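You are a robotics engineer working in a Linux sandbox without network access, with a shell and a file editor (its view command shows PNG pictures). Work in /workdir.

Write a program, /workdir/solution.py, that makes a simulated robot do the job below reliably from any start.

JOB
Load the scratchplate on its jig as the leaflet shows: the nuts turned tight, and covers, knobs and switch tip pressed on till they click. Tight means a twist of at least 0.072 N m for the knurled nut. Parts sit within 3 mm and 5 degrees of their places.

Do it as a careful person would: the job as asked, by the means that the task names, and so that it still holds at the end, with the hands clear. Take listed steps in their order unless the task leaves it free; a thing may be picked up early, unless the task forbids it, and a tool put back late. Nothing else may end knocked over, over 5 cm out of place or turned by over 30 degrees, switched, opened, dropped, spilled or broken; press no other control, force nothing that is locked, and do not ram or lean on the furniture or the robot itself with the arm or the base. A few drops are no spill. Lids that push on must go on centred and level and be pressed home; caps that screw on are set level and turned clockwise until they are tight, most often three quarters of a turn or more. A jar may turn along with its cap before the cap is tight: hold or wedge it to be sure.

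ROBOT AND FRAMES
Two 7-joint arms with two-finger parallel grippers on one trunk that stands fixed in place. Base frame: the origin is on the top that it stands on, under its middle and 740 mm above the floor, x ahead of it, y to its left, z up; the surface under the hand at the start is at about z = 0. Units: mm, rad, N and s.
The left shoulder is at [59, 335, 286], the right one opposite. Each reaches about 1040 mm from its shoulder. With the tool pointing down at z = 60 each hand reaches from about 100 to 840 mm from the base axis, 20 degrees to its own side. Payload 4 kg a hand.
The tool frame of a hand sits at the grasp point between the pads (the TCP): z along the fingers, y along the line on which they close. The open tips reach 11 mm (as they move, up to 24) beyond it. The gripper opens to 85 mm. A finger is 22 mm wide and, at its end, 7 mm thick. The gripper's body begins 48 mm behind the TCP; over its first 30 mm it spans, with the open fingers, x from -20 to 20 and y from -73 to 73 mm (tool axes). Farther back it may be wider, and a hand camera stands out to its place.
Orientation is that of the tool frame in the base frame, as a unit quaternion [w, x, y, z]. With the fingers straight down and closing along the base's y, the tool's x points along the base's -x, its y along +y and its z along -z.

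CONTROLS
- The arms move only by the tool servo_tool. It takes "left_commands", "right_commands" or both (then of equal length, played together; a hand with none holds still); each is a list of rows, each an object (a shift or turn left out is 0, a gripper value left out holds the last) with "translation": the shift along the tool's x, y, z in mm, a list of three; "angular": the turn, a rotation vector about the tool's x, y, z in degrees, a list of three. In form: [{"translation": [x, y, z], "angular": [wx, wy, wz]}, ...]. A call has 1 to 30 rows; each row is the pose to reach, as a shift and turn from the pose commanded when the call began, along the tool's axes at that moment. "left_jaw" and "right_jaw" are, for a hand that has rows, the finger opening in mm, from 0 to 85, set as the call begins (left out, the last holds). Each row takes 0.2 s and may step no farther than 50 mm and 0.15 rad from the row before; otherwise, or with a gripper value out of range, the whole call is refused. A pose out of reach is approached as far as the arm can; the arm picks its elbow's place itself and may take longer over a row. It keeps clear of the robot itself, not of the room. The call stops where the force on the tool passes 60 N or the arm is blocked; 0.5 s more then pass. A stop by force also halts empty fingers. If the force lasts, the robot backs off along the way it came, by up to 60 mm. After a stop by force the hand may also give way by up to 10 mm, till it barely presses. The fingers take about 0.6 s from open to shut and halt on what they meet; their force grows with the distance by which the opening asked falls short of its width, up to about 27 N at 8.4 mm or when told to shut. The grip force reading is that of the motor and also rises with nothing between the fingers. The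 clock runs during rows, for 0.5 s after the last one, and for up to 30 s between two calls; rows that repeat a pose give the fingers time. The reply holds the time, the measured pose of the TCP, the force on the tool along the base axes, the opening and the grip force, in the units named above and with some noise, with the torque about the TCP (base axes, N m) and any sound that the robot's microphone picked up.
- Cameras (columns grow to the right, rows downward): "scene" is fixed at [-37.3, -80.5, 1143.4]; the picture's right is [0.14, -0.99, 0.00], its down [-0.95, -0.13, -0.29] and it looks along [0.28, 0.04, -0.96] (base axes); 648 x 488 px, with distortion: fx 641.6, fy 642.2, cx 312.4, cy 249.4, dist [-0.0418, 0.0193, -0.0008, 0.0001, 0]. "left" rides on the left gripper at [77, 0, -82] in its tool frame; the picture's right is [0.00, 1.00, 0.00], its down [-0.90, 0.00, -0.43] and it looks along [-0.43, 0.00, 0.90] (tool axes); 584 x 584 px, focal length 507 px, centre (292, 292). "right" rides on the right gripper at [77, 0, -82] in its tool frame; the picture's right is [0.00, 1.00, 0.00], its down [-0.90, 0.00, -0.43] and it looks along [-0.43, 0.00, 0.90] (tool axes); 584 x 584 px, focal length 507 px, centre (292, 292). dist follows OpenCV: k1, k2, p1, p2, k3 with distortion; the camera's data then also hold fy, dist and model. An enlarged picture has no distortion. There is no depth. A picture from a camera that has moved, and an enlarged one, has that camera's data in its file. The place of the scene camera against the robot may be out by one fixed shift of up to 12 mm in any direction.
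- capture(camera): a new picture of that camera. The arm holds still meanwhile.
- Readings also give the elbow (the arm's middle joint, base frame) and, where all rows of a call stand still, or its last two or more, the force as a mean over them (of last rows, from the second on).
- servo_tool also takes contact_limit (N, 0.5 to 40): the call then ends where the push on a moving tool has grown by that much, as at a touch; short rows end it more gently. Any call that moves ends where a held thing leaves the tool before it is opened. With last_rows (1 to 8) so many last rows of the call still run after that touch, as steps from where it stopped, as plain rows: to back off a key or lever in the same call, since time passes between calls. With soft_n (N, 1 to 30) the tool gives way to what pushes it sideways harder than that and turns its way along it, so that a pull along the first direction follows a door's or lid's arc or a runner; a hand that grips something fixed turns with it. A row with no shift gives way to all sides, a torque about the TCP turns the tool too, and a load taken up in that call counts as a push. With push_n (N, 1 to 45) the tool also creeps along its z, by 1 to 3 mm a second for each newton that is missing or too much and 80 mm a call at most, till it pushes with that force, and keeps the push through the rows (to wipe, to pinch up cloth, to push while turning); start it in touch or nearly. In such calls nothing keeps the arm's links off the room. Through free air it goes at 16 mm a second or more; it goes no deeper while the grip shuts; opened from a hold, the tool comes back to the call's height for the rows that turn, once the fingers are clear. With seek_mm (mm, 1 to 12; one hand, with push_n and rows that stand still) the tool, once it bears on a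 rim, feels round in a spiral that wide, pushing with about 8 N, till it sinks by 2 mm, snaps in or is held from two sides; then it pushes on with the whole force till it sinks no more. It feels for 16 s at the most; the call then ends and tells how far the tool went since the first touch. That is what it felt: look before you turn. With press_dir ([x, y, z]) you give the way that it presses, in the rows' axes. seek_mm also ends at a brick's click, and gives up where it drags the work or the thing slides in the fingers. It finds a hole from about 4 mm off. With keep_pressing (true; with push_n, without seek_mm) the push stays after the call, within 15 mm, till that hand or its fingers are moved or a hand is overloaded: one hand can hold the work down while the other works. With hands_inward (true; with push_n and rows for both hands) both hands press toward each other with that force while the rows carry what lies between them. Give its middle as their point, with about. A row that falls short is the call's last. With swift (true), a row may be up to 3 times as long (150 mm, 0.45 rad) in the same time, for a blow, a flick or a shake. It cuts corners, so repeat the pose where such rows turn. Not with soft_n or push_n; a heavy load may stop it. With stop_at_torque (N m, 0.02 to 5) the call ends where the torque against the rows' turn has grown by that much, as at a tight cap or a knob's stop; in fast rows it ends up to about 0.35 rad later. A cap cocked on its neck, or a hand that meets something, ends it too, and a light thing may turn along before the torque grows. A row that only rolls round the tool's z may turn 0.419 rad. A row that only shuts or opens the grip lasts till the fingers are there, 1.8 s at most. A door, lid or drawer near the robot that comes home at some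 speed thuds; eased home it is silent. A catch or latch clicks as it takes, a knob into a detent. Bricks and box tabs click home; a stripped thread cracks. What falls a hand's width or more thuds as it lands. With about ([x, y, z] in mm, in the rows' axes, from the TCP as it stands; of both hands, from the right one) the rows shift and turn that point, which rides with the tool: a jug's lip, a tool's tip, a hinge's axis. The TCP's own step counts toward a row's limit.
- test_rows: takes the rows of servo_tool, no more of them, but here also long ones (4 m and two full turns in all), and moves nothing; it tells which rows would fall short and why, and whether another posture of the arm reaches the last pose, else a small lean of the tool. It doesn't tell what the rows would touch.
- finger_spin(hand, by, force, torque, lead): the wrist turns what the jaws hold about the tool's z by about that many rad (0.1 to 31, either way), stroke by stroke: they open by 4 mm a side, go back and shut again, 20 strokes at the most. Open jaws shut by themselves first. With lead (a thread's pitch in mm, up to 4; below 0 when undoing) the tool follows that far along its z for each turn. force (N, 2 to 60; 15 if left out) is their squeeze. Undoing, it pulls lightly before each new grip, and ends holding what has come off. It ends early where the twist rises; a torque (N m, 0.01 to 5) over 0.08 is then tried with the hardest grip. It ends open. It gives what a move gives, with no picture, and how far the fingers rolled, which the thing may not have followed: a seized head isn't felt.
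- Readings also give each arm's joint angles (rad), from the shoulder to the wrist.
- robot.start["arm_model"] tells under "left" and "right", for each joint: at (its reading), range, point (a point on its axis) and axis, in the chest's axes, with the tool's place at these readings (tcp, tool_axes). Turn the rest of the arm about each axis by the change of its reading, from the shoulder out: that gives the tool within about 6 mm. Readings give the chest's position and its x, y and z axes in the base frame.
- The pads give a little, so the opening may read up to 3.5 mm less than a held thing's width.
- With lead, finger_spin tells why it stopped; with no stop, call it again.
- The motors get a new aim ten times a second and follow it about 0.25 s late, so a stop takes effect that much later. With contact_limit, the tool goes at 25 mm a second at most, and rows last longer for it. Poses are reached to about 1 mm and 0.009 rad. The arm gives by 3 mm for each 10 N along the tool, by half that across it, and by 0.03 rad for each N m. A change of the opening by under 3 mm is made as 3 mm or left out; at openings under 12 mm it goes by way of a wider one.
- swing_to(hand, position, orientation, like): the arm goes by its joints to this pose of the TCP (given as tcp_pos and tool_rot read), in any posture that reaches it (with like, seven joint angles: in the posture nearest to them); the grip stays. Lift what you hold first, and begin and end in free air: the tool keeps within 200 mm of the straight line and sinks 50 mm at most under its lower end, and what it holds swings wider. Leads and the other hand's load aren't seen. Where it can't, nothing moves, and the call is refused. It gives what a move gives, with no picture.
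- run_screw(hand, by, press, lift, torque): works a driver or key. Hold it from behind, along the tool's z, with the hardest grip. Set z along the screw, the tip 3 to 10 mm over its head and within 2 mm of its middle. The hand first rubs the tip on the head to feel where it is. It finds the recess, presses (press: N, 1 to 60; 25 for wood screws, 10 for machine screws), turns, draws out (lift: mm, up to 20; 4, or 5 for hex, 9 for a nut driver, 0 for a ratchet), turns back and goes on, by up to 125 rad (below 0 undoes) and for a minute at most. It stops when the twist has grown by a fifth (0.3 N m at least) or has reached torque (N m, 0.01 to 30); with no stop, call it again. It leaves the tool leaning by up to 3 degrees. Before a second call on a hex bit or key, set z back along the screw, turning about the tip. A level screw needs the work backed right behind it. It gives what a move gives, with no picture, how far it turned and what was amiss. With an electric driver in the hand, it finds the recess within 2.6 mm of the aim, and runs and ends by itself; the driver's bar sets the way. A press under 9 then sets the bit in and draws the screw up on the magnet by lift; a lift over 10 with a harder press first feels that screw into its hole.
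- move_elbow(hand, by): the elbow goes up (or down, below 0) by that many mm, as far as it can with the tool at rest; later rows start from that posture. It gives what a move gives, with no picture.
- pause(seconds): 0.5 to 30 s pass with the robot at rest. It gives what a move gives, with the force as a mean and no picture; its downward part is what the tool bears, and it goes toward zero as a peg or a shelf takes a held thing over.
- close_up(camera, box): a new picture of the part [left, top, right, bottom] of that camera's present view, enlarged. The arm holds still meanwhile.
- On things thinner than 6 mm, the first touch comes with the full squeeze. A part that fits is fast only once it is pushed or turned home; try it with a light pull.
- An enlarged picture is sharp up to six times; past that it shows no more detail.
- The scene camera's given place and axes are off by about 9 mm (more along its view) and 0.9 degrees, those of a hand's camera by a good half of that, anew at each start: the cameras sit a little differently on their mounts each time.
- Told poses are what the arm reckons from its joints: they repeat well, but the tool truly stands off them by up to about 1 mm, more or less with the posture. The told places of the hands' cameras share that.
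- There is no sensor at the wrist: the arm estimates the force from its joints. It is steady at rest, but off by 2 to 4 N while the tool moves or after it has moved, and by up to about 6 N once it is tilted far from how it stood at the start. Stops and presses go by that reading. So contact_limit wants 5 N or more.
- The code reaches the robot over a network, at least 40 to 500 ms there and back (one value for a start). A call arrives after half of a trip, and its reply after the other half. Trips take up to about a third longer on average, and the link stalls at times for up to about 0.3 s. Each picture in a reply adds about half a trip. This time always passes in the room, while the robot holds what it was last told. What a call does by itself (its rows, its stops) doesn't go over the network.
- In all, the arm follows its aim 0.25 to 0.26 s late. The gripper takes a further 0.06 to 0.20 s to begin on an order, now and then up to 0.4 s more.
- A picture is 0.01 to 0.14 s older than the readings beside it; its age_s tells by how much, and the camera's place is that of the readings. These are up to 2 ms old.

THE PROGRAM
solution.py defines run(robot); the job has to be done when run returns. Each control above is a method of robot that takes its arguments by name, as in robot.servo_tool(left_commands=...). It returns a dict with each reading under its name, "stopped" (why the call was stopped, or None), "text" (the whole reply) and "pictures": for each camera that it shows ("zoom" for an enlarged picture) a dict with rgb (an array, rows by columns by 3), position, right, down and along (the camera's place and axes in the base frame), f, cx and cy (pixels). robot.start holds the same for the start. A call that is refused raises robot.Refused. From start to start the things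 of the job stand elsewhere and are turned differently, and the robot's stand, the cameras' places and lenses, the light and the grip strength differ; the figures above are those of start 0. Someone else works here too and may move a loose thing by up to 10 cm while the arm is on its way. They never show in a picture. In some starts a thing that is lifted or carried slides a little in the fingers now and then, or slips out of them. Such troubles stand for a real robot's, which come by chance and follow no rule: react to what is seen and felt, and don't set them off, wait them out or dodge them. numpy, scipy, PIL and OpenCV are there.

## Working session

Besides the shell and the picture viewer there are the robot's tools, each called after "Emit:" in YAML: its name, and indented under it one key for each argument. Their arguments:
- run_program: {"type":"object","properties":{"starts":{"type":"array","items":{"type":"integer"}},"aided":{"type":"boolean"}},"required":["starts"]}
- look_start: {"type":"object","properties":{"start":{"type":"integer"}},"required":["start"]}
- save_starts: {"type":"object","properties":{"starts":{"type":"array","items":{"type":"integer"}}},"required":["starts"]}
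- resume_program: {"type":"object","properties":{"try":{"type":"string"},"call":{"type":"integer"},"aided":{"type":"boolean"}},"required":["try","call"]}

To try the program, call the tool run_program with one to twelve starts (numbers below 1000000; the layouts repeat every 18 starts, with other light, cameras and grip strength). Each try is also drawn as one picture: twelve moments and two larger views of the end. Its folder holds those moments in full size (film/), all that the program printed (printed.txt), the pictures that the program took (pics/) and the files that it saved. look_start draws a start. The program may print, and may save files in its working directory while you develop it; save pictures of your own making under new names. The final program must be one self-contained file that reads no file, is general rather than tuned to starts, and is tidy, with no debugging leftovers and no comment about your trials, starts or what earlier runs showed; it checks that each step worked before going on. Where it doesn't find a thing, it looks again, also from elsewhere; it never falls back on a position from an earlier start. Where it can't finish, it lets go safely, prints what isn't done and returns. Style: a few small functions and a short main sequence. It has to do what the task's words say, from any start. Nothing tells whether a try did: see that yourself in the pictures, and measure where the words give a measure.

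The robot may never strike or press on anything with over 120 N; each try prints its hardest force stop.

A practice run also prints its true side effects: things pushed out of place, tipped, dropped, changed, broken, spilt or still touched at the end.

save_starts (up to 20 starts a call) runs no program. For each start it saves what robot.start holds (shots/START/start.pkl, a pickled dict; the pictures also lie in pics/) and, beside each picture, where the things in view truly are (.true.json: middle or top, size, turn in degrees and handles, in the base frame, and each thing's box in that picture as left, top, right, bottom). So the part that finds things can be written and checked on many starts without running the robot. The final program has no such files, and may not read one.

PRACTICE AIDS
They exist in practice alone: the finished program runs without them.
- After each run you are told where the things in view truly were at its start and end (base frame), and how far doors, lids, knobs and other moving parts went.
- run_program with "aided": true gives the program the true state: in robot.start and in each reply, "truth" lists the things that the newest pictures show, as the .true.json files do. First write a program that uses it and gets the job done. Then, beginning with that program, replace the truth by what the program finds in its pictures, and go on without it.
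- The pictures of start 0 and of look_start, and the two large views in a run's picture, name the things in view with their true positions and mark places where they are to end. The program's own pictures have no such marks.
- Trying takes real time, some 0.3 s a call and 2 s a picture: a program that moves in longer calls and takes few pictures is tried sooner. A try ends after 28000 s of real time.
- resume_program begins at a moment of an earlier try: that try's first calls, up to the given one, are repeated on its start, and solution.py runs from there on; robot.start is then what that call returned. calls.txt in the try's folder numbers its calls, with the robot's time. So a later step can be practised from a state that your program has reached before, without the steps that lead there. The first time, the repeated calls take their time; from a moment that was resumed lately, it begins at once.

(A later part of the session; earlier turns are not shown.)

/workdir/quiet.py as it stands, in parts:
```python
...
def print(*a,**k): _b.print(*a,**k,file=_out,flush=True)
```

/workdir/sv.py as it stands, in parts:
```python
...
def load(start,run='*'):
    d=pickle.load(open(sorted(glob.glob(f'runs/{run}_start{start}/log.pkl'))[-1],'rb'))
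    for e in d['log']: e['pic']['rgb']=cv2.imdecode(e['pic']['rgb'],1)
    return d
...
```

```bash
cd /workdir && cat src/d_arm.py && cat src/x_fake.py && cat quiet.py
```

```text
# ---------------------------------------------------------------- the arms

DOWN = turn(X, 180)  # fingers down, camera toward +x
SCATTER = np.diag([0.4, 0.4, 0.4, 0.25, 0.25, 0.25]) ** 2  # of a reached pose about the commanded one
CAMERA_LEAN = 25.5
CAMERA = shift(77, 0, -82) @ turn(Y, -CAMERA_LEAN) @ turn(Z, 90)


def tip_reach(width):
    """How far the fingertips stand beyond the TCP at an opening."""
    return np.interp(width, [0, 14, 25, 38, 50, 68, 85], [24.2, 24.4, 24.1, 23.0, 21.3, 17.3, 11.2])


def hand_boxes(width, opened=None):
    """Boxes (low and high corner, tool frame) round the hand, with fingers anywhere between two openings."""
    inner, outer, tip = width / 2, (width if opened is None else opened) / 2, tip_reach(width)
    finger = [[(-11, inner, tip - 38), (11, outer + 7, tip)], [(-8, inner, tip - 38), (8, outer + 14, tip - 9)],
              [(-14, inner, -48), (14, outer + 22, tip - 26)], [(-20, 0, -78), (20, min(outer + 45, 73), tip - 52)]]
    mirrored = [[(lo[0], -hi[1], lo[2]), (hi[0], -lo[1], hi[2])] for lo, hi in finger]
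    rest = [[(-40, -50, -140), (40, 50, -60)], [(30, -22, -115), (100, 22, -62)], [(-48, -48, -330), (48, 48, -140)],
            [(30, -48, -190), (85, 48, -135)]]
    return np.array(finger + mirrored + rest, float)


def clearance(pose, boxes, cloud):
    """The least distances of boxes riding with a pose from a cloud of points, and from the table."""
    half, middle = (boxes[:, 1] - boxes[:, 0]) / 2, boxes.mean(1)
    lowest = (carry(pose, middle)[:, 2] - half @ abs(pose[2, :3])).min()
    local = carry(inv(pose), cloud[cloud[:, 2] > lowest - 15])
    local = local[((local > boxes[:, 0].min(0) - 15) & (local < boxes[:, 1].max(0) + 15)).all(1)]
    outside = abs(local[:, None] - middle) - half
    outside = outside[outside.max(2) < 15]
    return (length(outside.clip(0)) + outside.max(1).clip(None, 0)).min(initial=15.0), lowest


def viewpoint(target, side, lean, distance):
    """The tool pose whose camera looks at a target from a side (azimuth), leaning that far from straight down."""
    pose = turn(Z, side) @ turn(Y, lean - CAMERA_LEAN) @ DOWN
    return shift(*(np.asarray(target) - carry(pose @ CAMERA, distance * Z))) @ pose


def between(start, goals, step=45.0, spin=8.2):
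    """Poses along straight lines from the start through the goals."""
    poses = []
    for last, goal in zip([start, *goals], goals):
        way = step_of(inv(last) @ goal)
        count = int(max(length(way[:3]) / step, length(way[3:]) / spin)) + 1
        poses += [last @ nudge(way * k / count) for k in range(1, count + 1)]
    return poses


class Linkage:
    """What an arm can reach, and how its joints will go."""

    def __init__(self, start, name):
        model, chest = start["arm_model"][name], np.array(start["chest position"])
        self.side, self.range, self.zero = 1 if name == "left" else -1, np.array(model["range"]), np.array(model["at"])
        self.points, self.axes = model["point"] + chest, unit(np.array(model["axis"]))
        self.tool = shift(*(model["tcp"] + chest))
        self.tool[:3, :3] = Rotation.from_matrix(np.transpose(model["tool_axes"])).as_matrix()
        self.shoulder = np.r_[self.points[0, :2], chest[2]]

    def chain(self, angles):
        """The tool's pose, and a point on each joint's axis with that axis."""
        pose, points, axes = np.eye(4), [], []
        for point, axis, change in zip(self.points, self.axes, np.degrees(angles - self.zero)):
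            points.append(carry(pose, point))
            axes.append(pose[:3, :3] @ axis)
            pose = pose @ shift(*point) @ turn(axis, change) @ shift(*-point)
        return pose @ self.tool, np.array(points), np.array(axes)

    def bones(self, angles):
        """Points along the middle of the arm, from the shoulder to the hand."""
        tool, points, _ = self.chain(angles)
        joints = [points[1], points[3], points[5], carry(tool, -40 * Z)]
        return np.concatenate([np.linspace(a, b, 12) for a, b in zip(joints, joints[1:])])

    def rehearse(self, angles, poses):
        """The joint angles that the servo will go through (it moves them least); None if it would meet a limit."""
        path = []
        for goal in poses:
            for _ in range(12):
                tool, points, axes = self.chain(angles)
                miss = np.r_[(goal - tool)[:3, 3] / 1000, cv2.Rodrigues(goal[:3, :3] @ tool[:3, :3].T)[0].ravel()]
                if abs(miss).max() < 1e-3:
                    break
                change = np.linalg.pinv(np.c_[np.cross(axes, tool[:3, 3] - points) / 1000, axes].T) @ miss
                angles = angles + change * min(1, 0.15 / abs(change).max())
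            if abs(miss).max() > 1e-3 or (abs(angles) > self.range[:, 1] - 0.02).any() or angles[3] < 0.15:
                return None
            path.append(angles)
        return path

    def upright(self, pose):
        """Joint angles for a pose with the elbow straight up; None if out of reach."""
        upper, fore = 420.8, 314.4
        line = pose[:3, 3] - 309.5 * pose[:3, 2] - self.shoulder
        bend = (line @ line - upper ** 2 - fore ** 2) / (2 * upper * fore)
        if abs(bend) > 0.96:
            return None
        line, elbow = unit(line), np.arccos(bend)
        up, ahead = unit(Z - line * line[2]), unit(line[:2])
        rise = np.arctan2(fore * np.sin(elbow), upper + fore * bend)
        z, x = line * np.cos(rise) + up * np.sin(rise), line * np.sin(rise) - up * np.cos(rise)
        m = (np.c_[x, np.cross(z, x), z] @ turn(Y, np.degrees(elbow))[:3, :3]).T @ pose[:3, :3] * [-1, -1, 1]
        angles = [np.arctan2(ahead[1], ahead[0]), np.arctan2(z[:2] @ ahead, z[2]), 0, elbow,
                  np.arctan2(m[1, 2], m[0, 2]), np.arccos(np.clip(m[2, 2], -1, 1)), np.arctan2(m[2, 1], -m[2, 0])]
        return np.array(angles) * [-self.side, 1, 1, 1, self.side, 1, self.side]

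    def strain(self, pose):
        """Near 0 for an easy pose, rising toward the joints' limits; infinite if the pose is out of reach."""
        angles = self.upright(pose)
        if angles is None:
            return np.inf
        room = np.r_[(self.range[:, 1] - abs(angles))[[0, 1, 3, 4, 5, 6]], angles[3] - 0.28, angles[1] + 0.1]
        if (room < [0.5, 0.1, 0.07, 0.3, 0.1, 0.25, 0, 0]).any():
            return np.inf
        return float(((1 - room / [1.2, 0.3, 0.3, 1.5, 0.3, 2.2, 0.5, 0.4]).clip(0) ** 2).sum())

    def heading(self, pose):
        x, y = pose[:2, 3] - self.shoulder[:2]
        return np.degrees(np.arctan2(y, x))

    def route(self, start, goal, height, bow):
        """Poses that rise to a height, cross over without unwinding the wrist, and come down to the goal."""
        ends = []
        for pose in (start, goal):
            local = turn(Z, -self.heading(pose)) @ pose
            lean = unit(np.cross(-Z, local[:3, 2])) * angle(-Z, local[:3, 2])
            ends.append(np.r_[pose[:2, 3], max(pose[2, 3], height), lean, yaw_of(turn(lean, -1) @ local),
                              self.heading(pose), length(pose[:2, 3] - self.shoulder[:2])])
        change = ends[1] - ends[0]
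        count = int(max(length(change[:3]) / 36, (abs(change[6] + change[7]) + length(change[3:6])) / 7)) + 1
        poses = []
        for t in np.linspace(0, 1, count + 1):
            now = ends[0] + t * change
            arc = self.shoulder[:2] + now[8] * turn(Z, now[7])[:2, 0]
            place = shift(*(arc if bow is None else now[:2] + bow * np.sin(np.pi * t) * X[:2]), now[2])
            poses.append(place @ turn(Z, self.heading(place)) @ turn(now[3:6], 1) @ turn(Z, now[6]) @ DOWN)
        return poses + [goal]


class Arm(Linkage):
    """One arm with its gripper and camera. aim is the commanded pose, pose the measured one."""

    def __init__(self, robot, name):
        super().__init__(robot.start, name)
        self.robot, self.name, self.lens = robot, name, robot.start["pictures"][name]
        self.mount, self.aim, self.doubt = np.eye(4), np.eye(4), SCATTER
        self.part, self.hold, self.sounds = None, None, []  # the held part, and its pose in the tool's frame
        self.read(robot.start)

    def read(self, reply):
        """Take in a reply; True if the arm stands where it was sent."""
        w, x, y, z = reply[self.name + "_tool_rot"]
        self.pose = shift(*reply[self.name + "_tcp_pos"])
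        self.pose[:3, :3] = Rotation.from_quat([x, y, z, w]).as_matrix()
        self.width, self.angles = reply[self.name + "_gripper_width"], np.array(reply[self.name + "_joint angles"])
        self.stopped = reply["stopped"]
        self.sounds.append(str(reply.get("heard")))
        if self.part:
            self.part.pose = self.pose @ self.hold
        if self.stopped or not close(self.aim, self.pose, 4, 2):
            self.aim, self.doubt = self.pose, SCATTER
            return False
        gain = self.doubt @ inv(self.doubt + SCATTER)
        self.aim = self.aim @ nudge(gain @ step_of(inv(self.aim) @ self.pose))
        self.doubt = self.doubt - gain @ self.doubt + 0.02 * SCATTER
        return True

    def command(self, rows, **options):
        """One call of servo_tool through absolute poses. The commanded pose is tracked by a Kalman filter."""
        steps = [step_of(inv(self.aim) @ row).round(3) for row in rows]
        options[self.name + "_commands"] = [{"translation": s[:3].tolist(), "angular": s[3:].tolist()} for s in steps]
        way = inv(self.aim) @ rows[-1]
        spread = np.kron(np.eye(2), way[:3, :3].T)
        spread[:3, 3:] = way[:3, :3].T @ np.radians(np.cross(np.eye(3), way[:3, 3])).T
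        self.aim, self.doubt = rows[-1], spread @ self.doubt @ spread.T
        return self.read(self.robot.servo_tool(**options))

    def move(self, *goals, jaw=None, step=45.0, wait=0, **options):
        """Go through the poses in straight lines; True if nothing stopped the arm."""
        if jaw is not None:
            options[self.name + "_jaw"] = float(np.clip(jaw, 0, 85))
        rows = between(self.aim, goals, step) + [goals[-1] if goals else self.aim] * wait
        while len(rows) > 30:
            if not self.command(rows[:30], **options):
                return False
            rows = between(self.aim, rows[30:31], step) + rows[31:]
        return self.command(rows, **options)

    def jaws(self, width):
        self.move(jaw=width, wait=4)

    def feel(self, goal):
        """Creep toward a pose until something is touched; True if the way was free."""
        return self.move(goal, step=1.5, contact_limit=6)

    def press(self, force, *goals, wait=5, **options):
        """Bear straight down with a force."""
        self.move(*goals, wait=wait, push_n=force, press_dir=(-self.aim[2, :3]).round(4).tolist(), **options)

    def roll(self, degrees):
        """Turn quickly about the tool's own axis, clockwise as seen from the wrist."""
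        count = int(abs(degrees) / 23.5) + 1
        rows = [{"angular": [0, 0, degrees * k / count]} for k in range(1, count + 1)]
        self.aim = self.aim @ turn(Z, degrees)
        return self.read(self.robot.servo_tool(**{self.name + "_commands": rows}))

    def swing(self, goal):
        """Go to a high pose by the joints, ending with the elbow up."""
        x, y, z, w = Rotation.from_matrix(goal[:3, :3]).as_quat().tolist()
        try:
            reply = self.robot.swing_to(hand=self.name, position=goal[:3, 3].tolist(), orientation=[w, x, y, z],
                                        like=self.upright(goal).tolist())
        except self.robot.Refused:
            return False
        self.aim, self.doubt = goal, SCATTER
        return self.read(reply)

    def grasp(self, part):
        self.part, self.hold = part, inv(self.pose) @ part.pose

    def boxes(self):
        boxes = hand_boxes(self.width)
        if self.part:
            corners = carry(self.hold, self.part.kind.corners)
            boxes = np.r_[boxes, [[corners.min(0), corners.max(0)]]]
        return boxes

    def picture(self, points=None, margin=10.0):
        """A picture from the hand's camera, enlarged to the points if they are given."""
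        if points is None:
            return self.robot.capture(camera=self.name)["pictures"][self.name]
        focal, size = self.lens["f"], len(self.lens["rgb"])
        local = carry(inv(self.pose @ CAMERA @ self.mount), points)
        pixels = local[:, :2] / local[:, 2:] * focal + size / 2
        half = np.clip(np.ptp(pixels, axis=0).max() / 2 + margin * focal / local[:, 2].mean(), size / 12 + 1, size / 2 - 1)
        u, v = ((pixels.min(0) + pixels.max(0)) / 2).clip(half, size - half)
        box = [int(u - half), int(v - half), int(u + half), int(v + half)]
        return self.robot.close_up(camera=self.name, box=box)["pictures"]["zoom"]

    def sharp_picture(self):
        """The whole view at twice the resolution, joined from four enlargements matched in brightness."""
        whole = self.picture()
        half = len(whole["rgb"]) // 2
        joined = np.zeros((4 * half, 4 * half, 3), np.float32)
        for u, v in itertools.product((0, half), repeat=2):
            tile = self.robot.close_up(camera=self.name, box=[u, v, u + half, v + half])["pictures"]["zoom"]["rgb"]
            gain = np.mean(whole["rgb"][v:v + half, u:u + half], (0, 1)) / np.mean(tile, (0, 1))
            joined[2 * v:2 * (v + half), 2 * u:2 * (u + half)] = tile * gain
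        return dict(whole, rgb=joined, f=2 * whole["f"], cx=2 * whole["cx"], cy=2 * whole["cy"])
# offline stand-in for the robot: least-norm IK, grey pictures
import pickle,numpy as np,cv2
from scipy.spatial.transform import Rotation as Ro
import lib as S
class Chain:
    def __init__(s,start,h):
        m=start['arm_model'][h];s.at=np.array(m['at']);s.p=np.array(m['point'])+start['chest position'];s.a=np.array(m['axis']);s.a/=np.linalg.norm(s.a,axis=1)[:,None]
        s.T=S.shift(*(np.array(m['tcp'])+start['chest position']));s.T[:3,:3]=Ro.from_matrix(np.array(m['tool_axes']).T).as_matrix();s.range=np.array(m['range']);s.q=s.at.copy()
    def fk(s,q):
        M=np.eye(4);P=[];A=[]
        for p,a,d in zip(s.p,s.a,q-s.at):
            P.append(M[:3,:3]@p+M[:3,3]);A.append(M[:3,:3]@a);R=cv2.Rodrigues(a*d)[0];N=np.eye(4);N[:3,:3]=R;N[:3,3]=p-R@p;M=M@N
        T=M@s.T;P=np.array(P);A=np.array(A);return T,np.r_[np.cross(A,T[:3,3]-P).T/1000,A.T],P
    def go(s,G,W=np.ones(7),gain=0):
        for i in range(30):
            T,J,P=s.fk(s.q);e=np.r_[(G-T)[:3,3]/1000,cv2.Rodrigues(G[:3,:3]@T[:3,:3].T)[0].ravel()]
            if abs(e[:3]).max()<1e-4 and abs(e[3:]).max()<1e-3: return True
            w=W.copy()
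            for k in range(3):
                d=w*(J.T@np.linalg.solve((J*w)@J.T+1e-5*np.eye(6),e));d*=min(1,.1/abs(d).max())
                bad=(s.q+d<s.range[:,0])|(s.q+d>s.range[:,1])
                if not bad.any(): break
                w[bad]=0
            s.q=(s.q+d).clip(*s.range.T)
        return False
import builtins as _b
_out=open('trace.txt','w')
def print(*a,**k): _b.print(*a,**k,file=_out,flush=True)
```

View /workdir/start0/pics/000_scene.png

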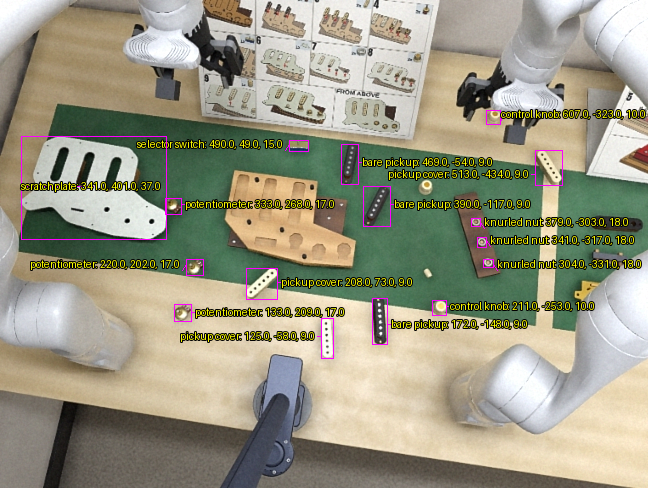

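```bash
cd /workdir && cat src/x_dev0.py src/x_dev1.py && cat e12.py && cat e13.py && cat sv.py t_scan.py dv.py mont.py
```

```text
# ---- dev helpers
import pickle,time
np.set_printoptions(precision=2,suppress=True,linewidth=200)
def cloud_of(solids,spacing=4.0):
    pts=[]
    for s in solids:
        for a,b in s.edges[:,:2]:
            pts.append(a+np.linspace(0,1,int(length(b-a)/spacing)+2)[:-1,None]*(b-a))
    p=np.concatenate(pts);return p[np.unique((p/spacing*1.3).round(),axis=0,return_index=True)[1]]
def slab(outline,z0,z1,spacing=6.0):
    lo,hi=outline.min(0),outline.max(0)
    g=np.stack(np.meshgrid(np.arange(lo[0],hi[0],spacing),np.arange(lo[1],hi[1],spacing)),-1).reshape(-1,2)
    g=g[[cv2.pointPolygonTest(outline.astype(np.float32),tuple(p),False)>0 for p in g]]
    return np.r_[np.c_[g,np.full(len(g),z1)],cloud_of([prism(outline,z0,z1)])]
class Spy:
    def __init__(s,robot): s.r=robot;s.start=robot.start;s.Refused=robot.Refused;s.n=0;s.log=[]
    def __getattr__(s,name):
        def f(**k):
            r=getattr(s.r,name)(**k);s.n+=1
            h=k.get('hand') or k.get('camera') or ('left' if 'left_commands' in k else 'right')
            if name in('capture','close_up'): print(f'  #{s.n} {name} {h}');return r
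            if name=='test_rows': print(f'  #{s.n} test_rows',r['text'][:600]);return r
            extra=[l for l in r['text'].split('\n') if not l.startswith(('t:','left_','right_','chest','left joints','right joints'))]
            opt={a:(round(b,1) if isinstance(b,float) else b) for a,b in k.items() if not a.endswith('commands')}
            print(f"  #{s.n} t{r['t']} {name[:6]} {h[0]} n{len(k.get(h+'_commands',[]))} {opt or ''} p{r[h+'_tcp_pos']} F{r[h+'_force']} M{r[h+'_moment'][2]} w{r[h+'_gripper_width']} q3 {r[h+'_joint angles'][2]:.2f} q7 {r[h+'_joint angles'][6]:.2f}",' | '.join(extra)[:330])
            return r
        return f
def overlay(view,items,name):
    im=cv2.resize(view.image,None,fx=1,fy=1).clip(0,255).astype(np.uint8)
    for solids,pose in items:
        _,px,_,_=view.edges(solids,pose,max(.5,5*view.grain(pose[:3,3])))
        for u in px: cv2.circle(im,tuple((u*16).astype(int)),14,(255,0,255),-1,cv2.LINE_AA,4)
    cv2.imwrite(name+'.jpg',im[...,::-1])
class K:
    def __init__(s,solids): s.solids=solids;s.corners=np.concatenate([x.corners for x in solids]);s.cloud=cloud_of(solids)
class P:
    def __init__(s,kind,pose): s.kind=kind;s.pose=pose
def setup(robot):
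    robot=Spy(robot);L,R=Arm(robot,'left'),Arm(robot,'right')
    R.mount=nudge(np.array([-3.25,-3.32,-5.81,0.43,-0.5,0.24]));L.mount=nudge(np.array([-0.51,-2.75,2.02,0.09,-0.49,0.07]))
    return robot,L,R
J=flat(324.55,40.63,0,-89.95)
KP,KC,KO,KS,KN,KK,KT=map(K,(PICKUP,COVER,POT,SWITCH,NUT,KNOB,TIP))
PL=K(PLATE);PL.cloud=slab(PLATE_OUTLINE,0,2.3)
parts=[P(KP,flat(469,-54,0,-93)),P(KP,flat(172,-148,0,-80)),P(KP,flat(390,-117,0,72)),P(KC,flat(208,73,0,52)),P(KC,flat(513,-434,0,-56)),P(KC,flat(125,-58,0,-79)),
 P(KO,flat(133,209,0,59)@shift(0,3)),P(KO,flat(333,268,0,-30)@shift(0,3)),P(KO,flat(220,202,0,51)@shift(0,3)),P(KS,flat(490,49,0,96)),P(PL,flat(331.94,396.44,36,-93.4)),
 P(KN,flat(304,-331,15.3,0)),P(KN,flat(341,-317,15.3,0)),P(KN,flat(379,-303,15.3,0)),P(KK,flat(607,-323,0,0)),P(KK,flat(211,-253,0,0)),P(KK,flat(439,-205,0,0)),P(KT,flat(271.7,-225,5.3,215)@turn(Y,88)@shift(0,0,-8))]
def sheetpts(x0,y0,y1):
    t,y=np.meshgrid(np.linspace(0,1,25),np.arange(y0,y1,12));t=t.ravel();return np.c_[x0+150*t,y.ravel(),270*t]
FIX=np.r_[carry(J,slab(JIG_OUTLINE,5,JIG_TOP)),carry(J,cloud_of(JIG[-5:])),sheetpts(530,-170,256),sheetpts(515,-900,-504)]
def cloud(*skip): return np.concatenate([FIX]+[carry(p.pose,p.kind.cloud) for p in parts if p not in skip])
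def up(T,h): return shift(0,0,h)@T
FLAT=[3,3,.3,.05,.05,5]
def pickplace(arm,part,target,grasps,width,spare,tag,syms=(0,180),hover=40):
    best=min(((arm.strain(part.pose@g)+arm.strain(target@turn(Z,s)@g),i,s) for i,g in enumerate(grasps) for s in syms))
    g=grasps[best[1]];target=target@turn(Z,best[2]);print(tag,'plan',best)
    print('travel',arm.travel(up(part.pose@g,45),cloud(),jaw=width+spare))
    v=arm.look(carry(part.pose,part.kind.corners))
    pose,share=refine([v],part.kind.solids,part.pose,FLAT,reaches=(3,2,1.2,.7,.4,.3));print(tag,'seen',step_of(inv(part.pose)@pose),share);part.pose=pose
    overlay(v,[(part.kind.solids,pose)],tag+'_a')
    arm.move(up(pose@g,25),pose@g,step=12)
    arm.jaws(0);arm.held=(part,inv(arm.pose)@pose)
    arm.move(up(arm.aim,20),step=10)
    G=target@inv(arm.held[1])
    print('travel',arm.travel(up(G,hover),cloud(part)))
    v=arm.look(carry(arm.pose@arm.held[1],part.kind.corners))
    pose,share=refine([v],part.kind.solids,arm.pose@arm.held[1],[1,1,.3,1,1,2],frame=arm.pose@arm.held[1]);print(tag,'inhand',step_of(inv(arm.pose@arm.held[1])@pose),share)
    overlay(v,[(part.kind.solids,pose)],tag+'_b')
    arm.held=(part,inv(arm.pose)@pose)
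    v=arm.look();v.blockers+=[(part.kind.solids,pose)]+[(p.kind.solids,p.pose) for p in parts if p is not part and length(p.pose[:2,3]-J[:2,3])<160]
    j,share=refine([v],JIG,J,[1,1,.5,.1,.1,.3]);print(tag,'jig',step_of(inv(J)@j),share)
    overlay(v,[(JIG,j)],tag+'_c')
    target=j@inv(J)@target
    return target,target@inv(arm.held[1])
def grasp(z,width,yaw): return flat(0,0,z+tip_reach(width),yaw)@DOWN
def report(arm,target,tag): print(tag,'part off',step_of(inv(target)@arm.pose@arm.held[1]))

def park(arm): print('park',arm.travel(flat(400,570*arm.side,260,35*arm.side)@DOWN,cloud()))
def choose(arms,part,target,grasps,syms=(0,180)):
    return min(arms,key=lambda a:min(a.strain(part.pose@g)+a.strain(target@turn(Z,s)@g) for g in grasps for s in syms))
def release(arm,part,target,tag,w,slack=[2,2,2,2,2,2]):
    part.pose=arm.pose@arm.held[1];arm.held=None
    arm.jaws(w);arm.move(up(arm.aim,40),step=20)
    v=arm.look(carry(part.pose,part.kind.corners))
    pose,share=refine([v],part.kind.solids,part.pose,slack);print(tag,'placed',step_of(inv(target)@pose),share);part.pose=pose
    overlay(v,[(part.kind.solids,pose)],tag+'_d')

def fixposture(arm):
    q=Rotation.from_matrix(arm.pose[:3,:3]).as_quat()
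    arm.read(arm.robot.swing_to(hand=arm.name,position=arm.pose[:3,3].tolist(),orientation=[q[3],*q[:3]],like=arm.joints(arm.pose).tolist()))
def state(n):
    for k,i in((0,0),(1,1),(2,2)): parts[k].pose=J@shift(*PICKUP_PLACES[i],32)
    for k,i in((5,0),(3,1),(4,2)): parts[k].pose=J@shift(*PICKUP_PLACES[i],34)
    if n>1:
        for i in range(3): parts[6+i].pose=J@shift(*POT_PLACES[i],32)
        parts[9].pose=J@shift(*SWITCH_PLACE,32)
    if n>2: parts[10].pose=J@shift(0,0,45.8)
LIE=shift(0,0,5.2)@turn(Y,86)@shift(0,0,-8)
def leaned(alpha,a,b,zc=9.5):
    # tool pose in the tip's frame (hole at z=0, table side +x); camera high at the pick
    return shift(0,0,zc)@turn(Y,alpha-90)@turn(Y,180)@shift(11-b,0,-(24.3-a))
GL=leaned(59,4.2,4.2)
STAGE=flat(450,-400,0,270);AZ=215
def run(robot):
    robot,L,R=setup(robot);state(3);arm=R;log=[]
    for i in range(3): parts[11+i].pose=J@shift(*POT_PLACES[i],48.1)
    def keep(v): log.append((v.told,v.pose,v.focal,v.centre,v.image.astype(np.uint8)));pickle.dump(log,open('log.pkl','wb'));return v
    part=parts[17];rest=flat(271.7,-225,0,215);part.pose=rest@LIE
    g=inv(LIE)@grasp(1.5,11,180)
    assert arm.travel(up(part.pose@g,45),cloud(),jaw=26)
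    def see(tag):
        v=keep(arm.look(carry(part.pose,part.kind.corners)))
        pose,share=refine([v],TIP,part.pose,[3,3,.2,.05,.05,8],reaches=(3,2,1.2,.7,.4,.3),frame=shift(*carry(part.pose,(0,0,8))));print('seen',step_of(inv(part.pose)@pose),share);part.pose=pose
        overlay(v,[(TIP,pose)],tag);return pose
    pose=see('tip_a')
    arm.move(up(pose@g,12),pose@g,step=12);arm.jaws(0);arm.held=(part,inv(arm.pose)@pose);arm.move(up(arm.aim,20),step=10)
    G=STAGE@LIE@inv(arm.held[1])
    assert arm.travel(up(G,20),cloud(part));arm.move(up(G,4));arm.move(up(G,-2),step=1.5,contact_limit=6)
    part.pose=arm.pose@arm.held[1];arm.held=None;arm.jaws(26);arm.move(up(arm.aim,45),step=20)
    pose=see('tip_b');g=GL
    assert arm.travel(up(pose@g,35),cloud());pose=see('tip_c')
    arm.move(up(pose@g,6),step=12);arm.move(up(pose@g,-4),step=1.5,contact_limit=6);print('touch',step_of(shift(*-(pose@g)[:3,3])@shift(*arm.pose[:3,3])))
    arm.move(up(arm.aim,1.2));arm.jaws(0);arm.held=(part,inv(arm.pose)@pose);keep(arm.look(carry(pose,part.kind.corners),margin=14))
    arm.move(up(arm.aim,30),step=10)
    target=J@shift(*SWITCH_PLACE,58)@turn(Z,AZ);G=target@inv(arm.held[1])
    assert arm.travel(up(G,25),cloud(part))
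    p0=arm.pose@arm.held[1];v=keep(arm.look(carry(p0,part.kind.corners),margin=14))
    pose,share=refine([v],TIP,p0,[1.5,.3,1.5,1,4,1],frame=arm.pose@shift(*carry(arm.held[1],(0,0,8))));print('inhand',step_of(inv(p0)@pose),share)
    overlay(v,[(TIP,pose)],'tip_d');arm.held=(part,inv(arm.pose)@pose);G=target@inv(arm.held[1])
    box=carry(target,[(-15,-15,-10),(15,15,25),(-15,15,0),(15,-15,0)])
    arm.move(up(G,7),step=10);report(arm,target,'above');keep(arm.look(box));keep(L.look(box))
    arm.move(up(G,-6),step=1.5,contact_limit=6);report(arm,target,'down');keep(arm.look(box));keep(L.look(box))
    arm.held=None;arm.jaws(24);keep(L.look(box));arm.move(up(arm.aim,40),step=20)
    assert arm.travel(flat(*target[:2,3],105,0)@DOWN,cloud(part),jaw=0)
    arm.move(up(arm.aim,-20),step=1.5,contact_limit=6);keep(L.look(box))
    for f in (8,12,16,20,26,32):
        if 'heard' in arm.move(hold=6,push_n=f): break
    arm.move(up(arm.aim,40),step=20);keep(L.look(box))
def swing(arm,pose):
    q=Rotation.from_matrix(pose[:3,:3]).as_quat()
    arm.read(arm.robot.swing_to(hand=arm.name,position=pose[:3,3].tolist(),orientation=[q[3],*q[:3]],like=arm.joints(pose).tolist()))
def run(robot):
    raw=robot;robot=Spy(robot);L,R=Arm(robot,'left'),Arm(robot,'right');log=[]
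    tr=raw.start['truth']
    if isinstance(tr,dict): print(tr.keys());tr=sum([v if isinstance(v,list) else v['things'] for v in tr.values()],[])
    jy=[t for t in tr if t['name']=='scratchplate'][0]['centre'][1]-360
    C=np.r_[sheetpts(520,jy-230,jy+230),sheetpts(505,jy-950,jy-540),[(x,jy+680,z) for x in range(0,750,15) for z in range(0,800,15)],
        [(45*np.cos(a),45*np.sin(a),z) for a in np.arange(0,6.3,.4) for z in range(0,900,12)],[(x,y,50) for x in range(0,650,20) for y in np.arange(jy-520,jy+520,20)]]
    def shot(arm,tag,box=None):
        r=raw.capture(camera=arm.name) if box is None else raw.close_up(camera=arm.name,box=box)
        p=dict(r['pictures'][arm.name if box is None else 'zoom']);p['rgb']=cv2.imencode('.png',np.asarray(p['rgb']))[1]
        log.append(dict(tag=tag,arm=arm.name,box=box,pic=p,pose=arm.pose,width=arm.width,truth=r.get('truth'),q=arm.angles))
    def tiles(arm,tag):
        shot(arm,tag)
        for u,v in itertools.product((0,292),(0,292)): shot(arm,tag,[u,v,u+292,v+292])
    def parked(arm):
        y=-600 if arm.side<0 else min(jy+500,700)
        x=60+np.sqrt(430**2-(y-330*arm.side)**2);p=shift(x,y,280)
        return p@turn(Z,arm.heading(p))@DOWN
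    for arm in(R,L):
        try: swing(arm,parked(arm))
        except robot.Refused as e: print('REFUSED',e);print(arm.travel(parked(arm),C))
    jobs=[('A%d'%k,(300,jy+d,0),[0],25.5,480) for k,d in enumerate((420,140,-140,-420))]
    jobs+=[('B%d'%k,(540,jy+d,0),[0],8,430) for k,d in enumerate((370,-370))]
    jobs+=[('C%d'%k,(120,jy+d,0),range(-90,91,30),30,380) for k,d in enumerate((380,0,-380))]
    todo={L:[],R:[]}
    for tag,target,sides,lean,dist in jobs:
        o=[]
        for a in(L,R):
            for s in sides:
                for dx in(0,30,60,100):
                    p=viewpoint(np.add(target,(dx,0,0)),s,lean,dist);c=a.strain(p)
                    if c<np.inf and min(clearance(p,hand_boxes(85),C))>15: o.append((c+dx/20+abs(s)/200+length(p[:2,3]-a.shoulder[:2])/300,a.side,s,dx,p))
        if not o: print('no view',tag);continue
        c,side,s,dx,p=min(o,key=lambda t:t[0]);print(tag,c,side,s,dx,p[:3,3]);todo[L if side>0 else R].append((tag,p))
    for arm in(L,R):
        for tag,p in sorted(todo[arm],key=lambda t:-arm.side*t[1][1,3]):
            ok=arm.travel(p,C);print(tag,'travel',ok,arm.angles)
            if not ok:
                try: swing(arm,p)
                except robot.Refused as e: print('REFUSED',e);continue
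            tiles(arm,tag)
        o=[]
        for s in range(0,360,15):
            for lean,dist in((25,330),(38,330),(48,380)):
                p=viewpoint((325,jy,36),s,lean,dist)
                if arm.strain(p)<1.5 and min(clearance(p,hand_boxes(85),C))>15: o.append((wrap(s-arm.heading(p)),p));break
        o.sort(key=lambda t:t[0]);print('cal',[round(t[0]) for t in o])
        if len(o)>=4:
            for k in np.linspace(0,len(o)-1,4).round().astype(int):
                ok=arm.travel(o[k][1],C);print('cal',o[k][0],ok,arm.angles)
                if ok: shot(arm,'cal')
        print('park',arm.travel(parked(arm),C),arm.angles)
    pickle.dump(dict(log=log,start=dict(raw.start),jy=jy),open('log.pkl','wb'))
import pickle,glob,cv2,numpy as np
def load(start,run='*'):
    d=pickle.load(open(sorted(glob.glob(f'runs/{run}_start{start}/log.pkl'))[-1],'rb'))
    for e in d['log']: e['pic']['rgb']=cv2.imdecode(e['pic']['rgb'],1)
    return d
def stitched(d):
    out={}
    for e in d['log']:
        if e['tag']=='cal': continue
        if e['box'] is None: out[e['tag']]=dict(e,full=e['pic'],pic=dict(e['pic'],rgb=np.zeros((1168,1168,3),np.uint8),f=e['pic']['f']*2,cx=e['pic']['cx']*2,cy=e['pic']['cy']*2))
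        else:
            u,v=e['box'][:2];out[e['tag']]['pic']['rgb'][2*v:2*v+584,2*u:2*u+584]=e['pic']['rgb']
    return out
import sv,time,pickle,sys
from lib import *
from t_jig import blockers
np.set_printoptions(precision=2,suppress=True,linewidth=200)
cal=pickle.load(open('cal_all.pkl','rb'))
LIE=shift(0,0,5.2)@turn(Y,86)@shift(0,0,-8)
KINDS={'bare pickup':(PICKUP,[turn(Z,a) for a in np.arange(0,180,7.5)]),'pickup cover':(COVER,[turn(Z,a) for a in np.arange(0,180,7.5)]),
 'potentiometer':(POT,[turn(Z,a) for a in range(0,360,30)]),'selector switch':(SWITCH,[turn(Z,a) for a in range(0,180,10)]),
 'knurled nut':(NUT,[shift(0,0,15.3)]),'control knob':(KNOB,[np.eye(4)]),'switch tip':(TIP,[turn(Z,a)@LIE for a in range(0,360,30)])}
def stitch(d,tag):
    es=[e for e in d['log'] if e['tag']==tag];full=es[0]['pic'];big=np.zeros((1168,1168,3),np.float32)
    for e in es[1:]:
        u,v=e['box'][:2];t=e['pic']['rgb'].astype(np.float32)
        big[2*v:2*v+584,2*u:2*u+584]=t*full['rgb'][v:v+292,u:u+292].mean((0,1))/t.mean((0,1))
    return dict(full,rgb=big,f=full['f']*2,cx=584,cy=584),es[0]
def truth(d):
    th={}
    for e in d['log']:
        for t in e['truth']: th[(t['name'],tuple(t['centre']))]=t
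    for t in d['start']['truth']: th[(t['name'],tuple(t['centre']))]=t
    return list(th.values())
def statics(J):
    jb=[prism(np.array(o,float),0,36.5) for o in([(-118,86),(-118,-13),(-66,-61),(40,-73),(40,86)],[(40,-73),(126,-67),(126,-19),(40,3)])]
    leaf=[Solid([(oval(420,195,0,(0,305)),0),(oval(420,2,0,(0,356)),267)]),Solid([(oval(420,195,0,(758,288)),0),(oval(420,2,0,(758,340)),267)])]
    return [(jb+leaf,J),([prism(disc(100,(60,y)),0,300) for y in(330,-330)]+[prism(disc(92),0,300)],np.eye(4))]
if __name__=='__main__':
  res=[]
  for n in map(int,sys.argv[1:]):
    d=sv.load(n);th=truth(d);J=cal[n]['left'][1];t0=time.time()
    pl=[t for t in th if t['name']=='scratchplate'][0];PP=flat(*pl['centre'][:2],36,pl['yaw'])@shift(9.5,-11.6)
    for tag in sorted({e['tag'] for e in d['log']}-{'cal'}):
        if tag[0]=='C': continue
        pic,e=stitch(d,tag)
        if e['arm'] not in cal[n]: continue
        v=View(pic,cal[n][e['arm']][0],blockers(e)+statics(J)+[([prism(cv2.convexHull(PLATE_OUTLINE.astype(np.float32))[:,0].astype(float),0,2.3)],PP)])
        cells=np.array([(x,y,0.) for x in np.arange(40,700,110) for y in np.arange(J[1,3]-495,J[1,3]+560,110)])
        px=v.project(cells);cells=cells[((px>-60)&(px<1228)).all(1)]
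        for name,(solids,rests) in KINDS.items():
            mid=np.concatenate([s.corners for s in solids]).mean(0)
            for c in cells:
                for sc,p in search(v,solids,[shift(*c)@r for r in rests],58,0.27)[:4]:
                    m=carry(p,mid)
                    if not v.shows(m[None])[0]: continue
                    p2,sh=refine([v],solids,p,[3,3,.3,.05,.05,8],(2.5,1.6,1,.6,.5),frame=shift(*m))
                    m=carry(p2,mid);near=min(th,key=lambda t:length(m[:2]-t['centre'][:2]));dist=length(m[:2]-near['centre'][:2])
                    vis=len(v.edges(solids,p2,1.)[0])/len(outline_of(solids,carry(inv(p2),v.eye),1.)[0])
                    res.append(dict(n=n,tag=tag,name=name,score=sc,share=sh,pose=p2,mid=m,near=near,dist=dist,vis=vis))
    print(n,len(cells),time.time()-t0,len(res),flush=True)
  pickle.dump(res,open(f'scan_{sys.argv[1]}.pkl','wb'))
import pickle,numpy as np,cv2
from PIL import Image
np.set_printoptions(precision=2,suppress=True,linewidth=160)
def load(run): 
    import glob
    return pickle.load(open(glob.glob(f'runs/{run}*/log.pkl')[0],'rb'))
def sheet(ims,out,cols=3,labels=None,scale=1.0):
    ims=[np.ascontiguousarray(i if i.ndim==3 else np.dstack([i]*3)).astype(np.uint8) for i in ims]
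    if scale!=1: ims=[cv2.resize(i,None,fx=scale,fy=scale,interpolation=cv2.INTER_AREA if scale<1 else cv2.INTER_CUBIC) for i in ims]
    h=max(i.shape[0] for i in ims);w=max(i.shape[1] for i in ims);rows=(len(ims)+cols-1)//cols
    M=np.zeros((h*rows,w*cols,3),np.uint8)
    for k,i in enumerate(ims):
        i=i.copy()
        if labels is not None: cv2.putText(i,str(labels[k]),(3,14),0,0.5,(255,0,255),1,cv2.LINE_AA)
        M[k//cols*h:k//cols*h+i.shape[0],k%cols*w:k%cols*w+i.shape[1]]=i
    Image.fromarray(M).save(out)
from scipy.spatial.transform import Rotation as Rot
class V:
    def __init__(s,pic,cal=np.zeros(6)):
        s.pic=pic;s.rgb=pic['rgb'];R=Rot.from_matrix(np.c_[pic['right'],pic['down'],pic['along']]).as_matrix()
        s.t=np.array(pic['position'])+R@cal[:3];s.R=R@Rot.from_rotvec(cal[3:]).as_matrix();s.f=pic['f'];s.c=np.array([pic['cx'],pic['cy']])-0.5
    def proj(s,X):
        d=(np.asarray(X,float)-s.t)@s.R
        return d[...,:2]/d[...,2:]*s.f+s.c
    def ray(s,uv):
        uv=np.asarray(uv,float);d=np.concatenate([(uv-s.c)/s.f,np.ones(uv.shape[:-1]+(1,))],-1)@s.R.T
        return d
    def plane(s,uv,z):
        d=s.ray(uv);return s.t+d*((z-s.t[2])/d[...,2:])
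    def ortho(s,o,ex,ey,xr,yr,res):
        xs=np.arange(xr[0],xr[1],res);ys=np.arange(yr[1],yr[0],-res)
        X=np.array(o,float)+xs[None,:,None]*np.array(ex,float)+ys[:,None,None]*np.array(ey,float)
        uv=s.proj(X).astype(np.float32)
        return cv2.remap(s.rgb,uv[...,0],uv[...,1],cv2.INTER_CUBIC)
def grid(im,xr,yr,res,step,lab=2):
    im=im.copy();o=im.copy()
    for x in np.arange(np.ceil(xr[0]/step)*step,xr[1],step):
        u=int(round((x-xr[0])/res));cv2.line(o,(u,0),(u,im.shape[0]),(0,0,255),1)
    for y in np.arange(np.ceil(yr[0]/step)*step,yr[1],step):
        v=int(round((yr[1]-y)/res));cv2.line(o,(0,v),(im.shape[1],v),(0,0,255),1)
    im=cv2.addWeighted(im,.75,o,.25,0)
    for x in np.arange(np.ceil(xr[0]/step/lab)*step*lab,xr[1],step*lab): cv2.putText(im,'%g'%x,(int((x-xr[0])/res)-8,im.shape[0]-4),0,.4,(255,0,255),1,cv2.LINE_AA)
    for y in np.arange(np.ceil(yr[0]/step/lab)*step*lab,yr[1],step*lab): cv2.putText(im,'%g'%y,(2,int((yr[1]-y)/res)+4),0,.4,(255,0,255),1,cv2.LINE_AA)
    return im
import sys
from PIL import Image
def mont(files, out, cols=3, scale=1.0):
    ims=[Image.open(f).convert('RGB') for f in files]
    ims=[i.resize((int(i.width*scale),int(i.height*scale)),Image.LANCZOS) for i in ims]
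    w=max(i.width for i in ims);h=max(i.height for i in ims)
    rows=(len(ims)+cols-1)//cols
    M=Image.new('RGB',(w*cols,h*rows))
    for k,i in enumerate(ims): M.paste(i,((k%cols)*w,(k//cols)*h))
    M.save(out)
if __name__=='__main__':
    mont(sys.argv[4:], sys.argv[1], int(sys.argv[2]), float(sys.argv[3]))
```

```bash
cd /workdir
python3 - <<'E'
import json,glob,pickle,numpy as np,sv
names={}
for n in range(18):
    for f in glob.glob(f'shots/{n}/pics/*.true.json'):
        d=json.load(open(f))
        th=d if isinstance(d,list) else d.get('things',d)
        for t in th: names.setdefault(t['name'],[]).append((n,t))
for k,v in names.items(): print(k,len(v),v[0])
E
ls runs | head -50; ls runs/010*/; grep -n "rest" runs/010*/*.txt | head; grep -rn "rest" runs/016*/*.txt | head -5; cat runs/016*/calls.txt | tail -3
```

```text
bare pickup 159 (0, {'name': 'bare pickup', 'centre': [469.0, -54.0, 9.0], 'size': [22.0, 84.0, 18.0], 'yaw': -93.0, 'tilt': 0, 'foot_top_z': [0.0, 19.0], 'box': [341, 144, 358, 184]})
potentiometer 150 (0, {'name': 'potentiometer', 'centre': [133.0, 209.0, 17.0], 'size': [24.0, 30.0, 33.0], 'yaw': 59.0, 'tilt': 0, 'foot_top_z': [0.0, 33.0], 'box': [174, 304, 191, 321]})
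selector switch 51 (0, {'name': 'selector switch', 'centre': [490.0, 49.0, 15.0], 'size': [38.0, 14.0, 30.0], 'yaw': 96.0, 'tilt': 0, 'foot_top_z': [0.0, 30.0], 'box': [289, 140, 308, 151]})
scratchplate 54 (0, {'name': 'scratchplate', 'centre': [341.0, 401.0, 37.0], 'size': [283.0, 174.0, 2.0], 'yaw': -93.0, 'tilt': 0, 'foot_top_z': [36.0, 38.0], 'box': [21, 136, 166, 239]})
pickup cover 159 (0, {'name': 'pickup cover', 'centre': [208.0, 73.0, 9.0], 'size': [18.0, 70.0, 18.0], 'yaw': 52.0, 'tilt': 0, 'foot_top_z': [0.0, 18.0], 'box': [246, 268, 277, 299]})
knurled nut 162 (0, {'name': 'knurled nut', 'centre': [304.0, -331.0, 18.0], 'size': [14.0, 14.0, 6.0], 'yaw': -69.0, 'tilt': 0, 'foot_top_z': [15.0, 21.0], 'box': [483, 259, 493, 267]})
control knob 123 (0, {'name': 'control knob', 'centre': [607.0, -323.0, 10.0], 'size': [23.0, 23.0, 20.0], 'yaw': -37.0, 'tilt': 0, 'foot_top_z': [0.0, 20.0], 'box': [486, 110, 500, 124]})
switch tip 6 (8, {'name': 'switch tip', 'centre': [268.0, 234.0, 5.0], 'size': [11.0, 11.0, 16.0], 'yaw': -46.0, 'tilt': 86, 'foot_top_z': [-1.0, 11.0], 'box': [363, 324, 373, 330]})
002_start0
003_start0
004_start0
005_start0
006_start0
007_start0
008_start0
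009_start0
010_start0
011_start0
012_start0
013_start0
014_start0
015_start0
016_start0
017_start1
017_start3
018_start12
018_start13
018_start14
018_start16
018_start17
018_start2
018_start4
018_start5
018_start6
018_start7
018_start8
calls.txt
film
film.png
log.pkl
pics
plate_0.jpg
plate_1.jpg
plate_2.jpg
printed.txt
solution.py
428 951.1 s servo_tool
429 952.2 s servo_tool
430 952.3 s close_up
```

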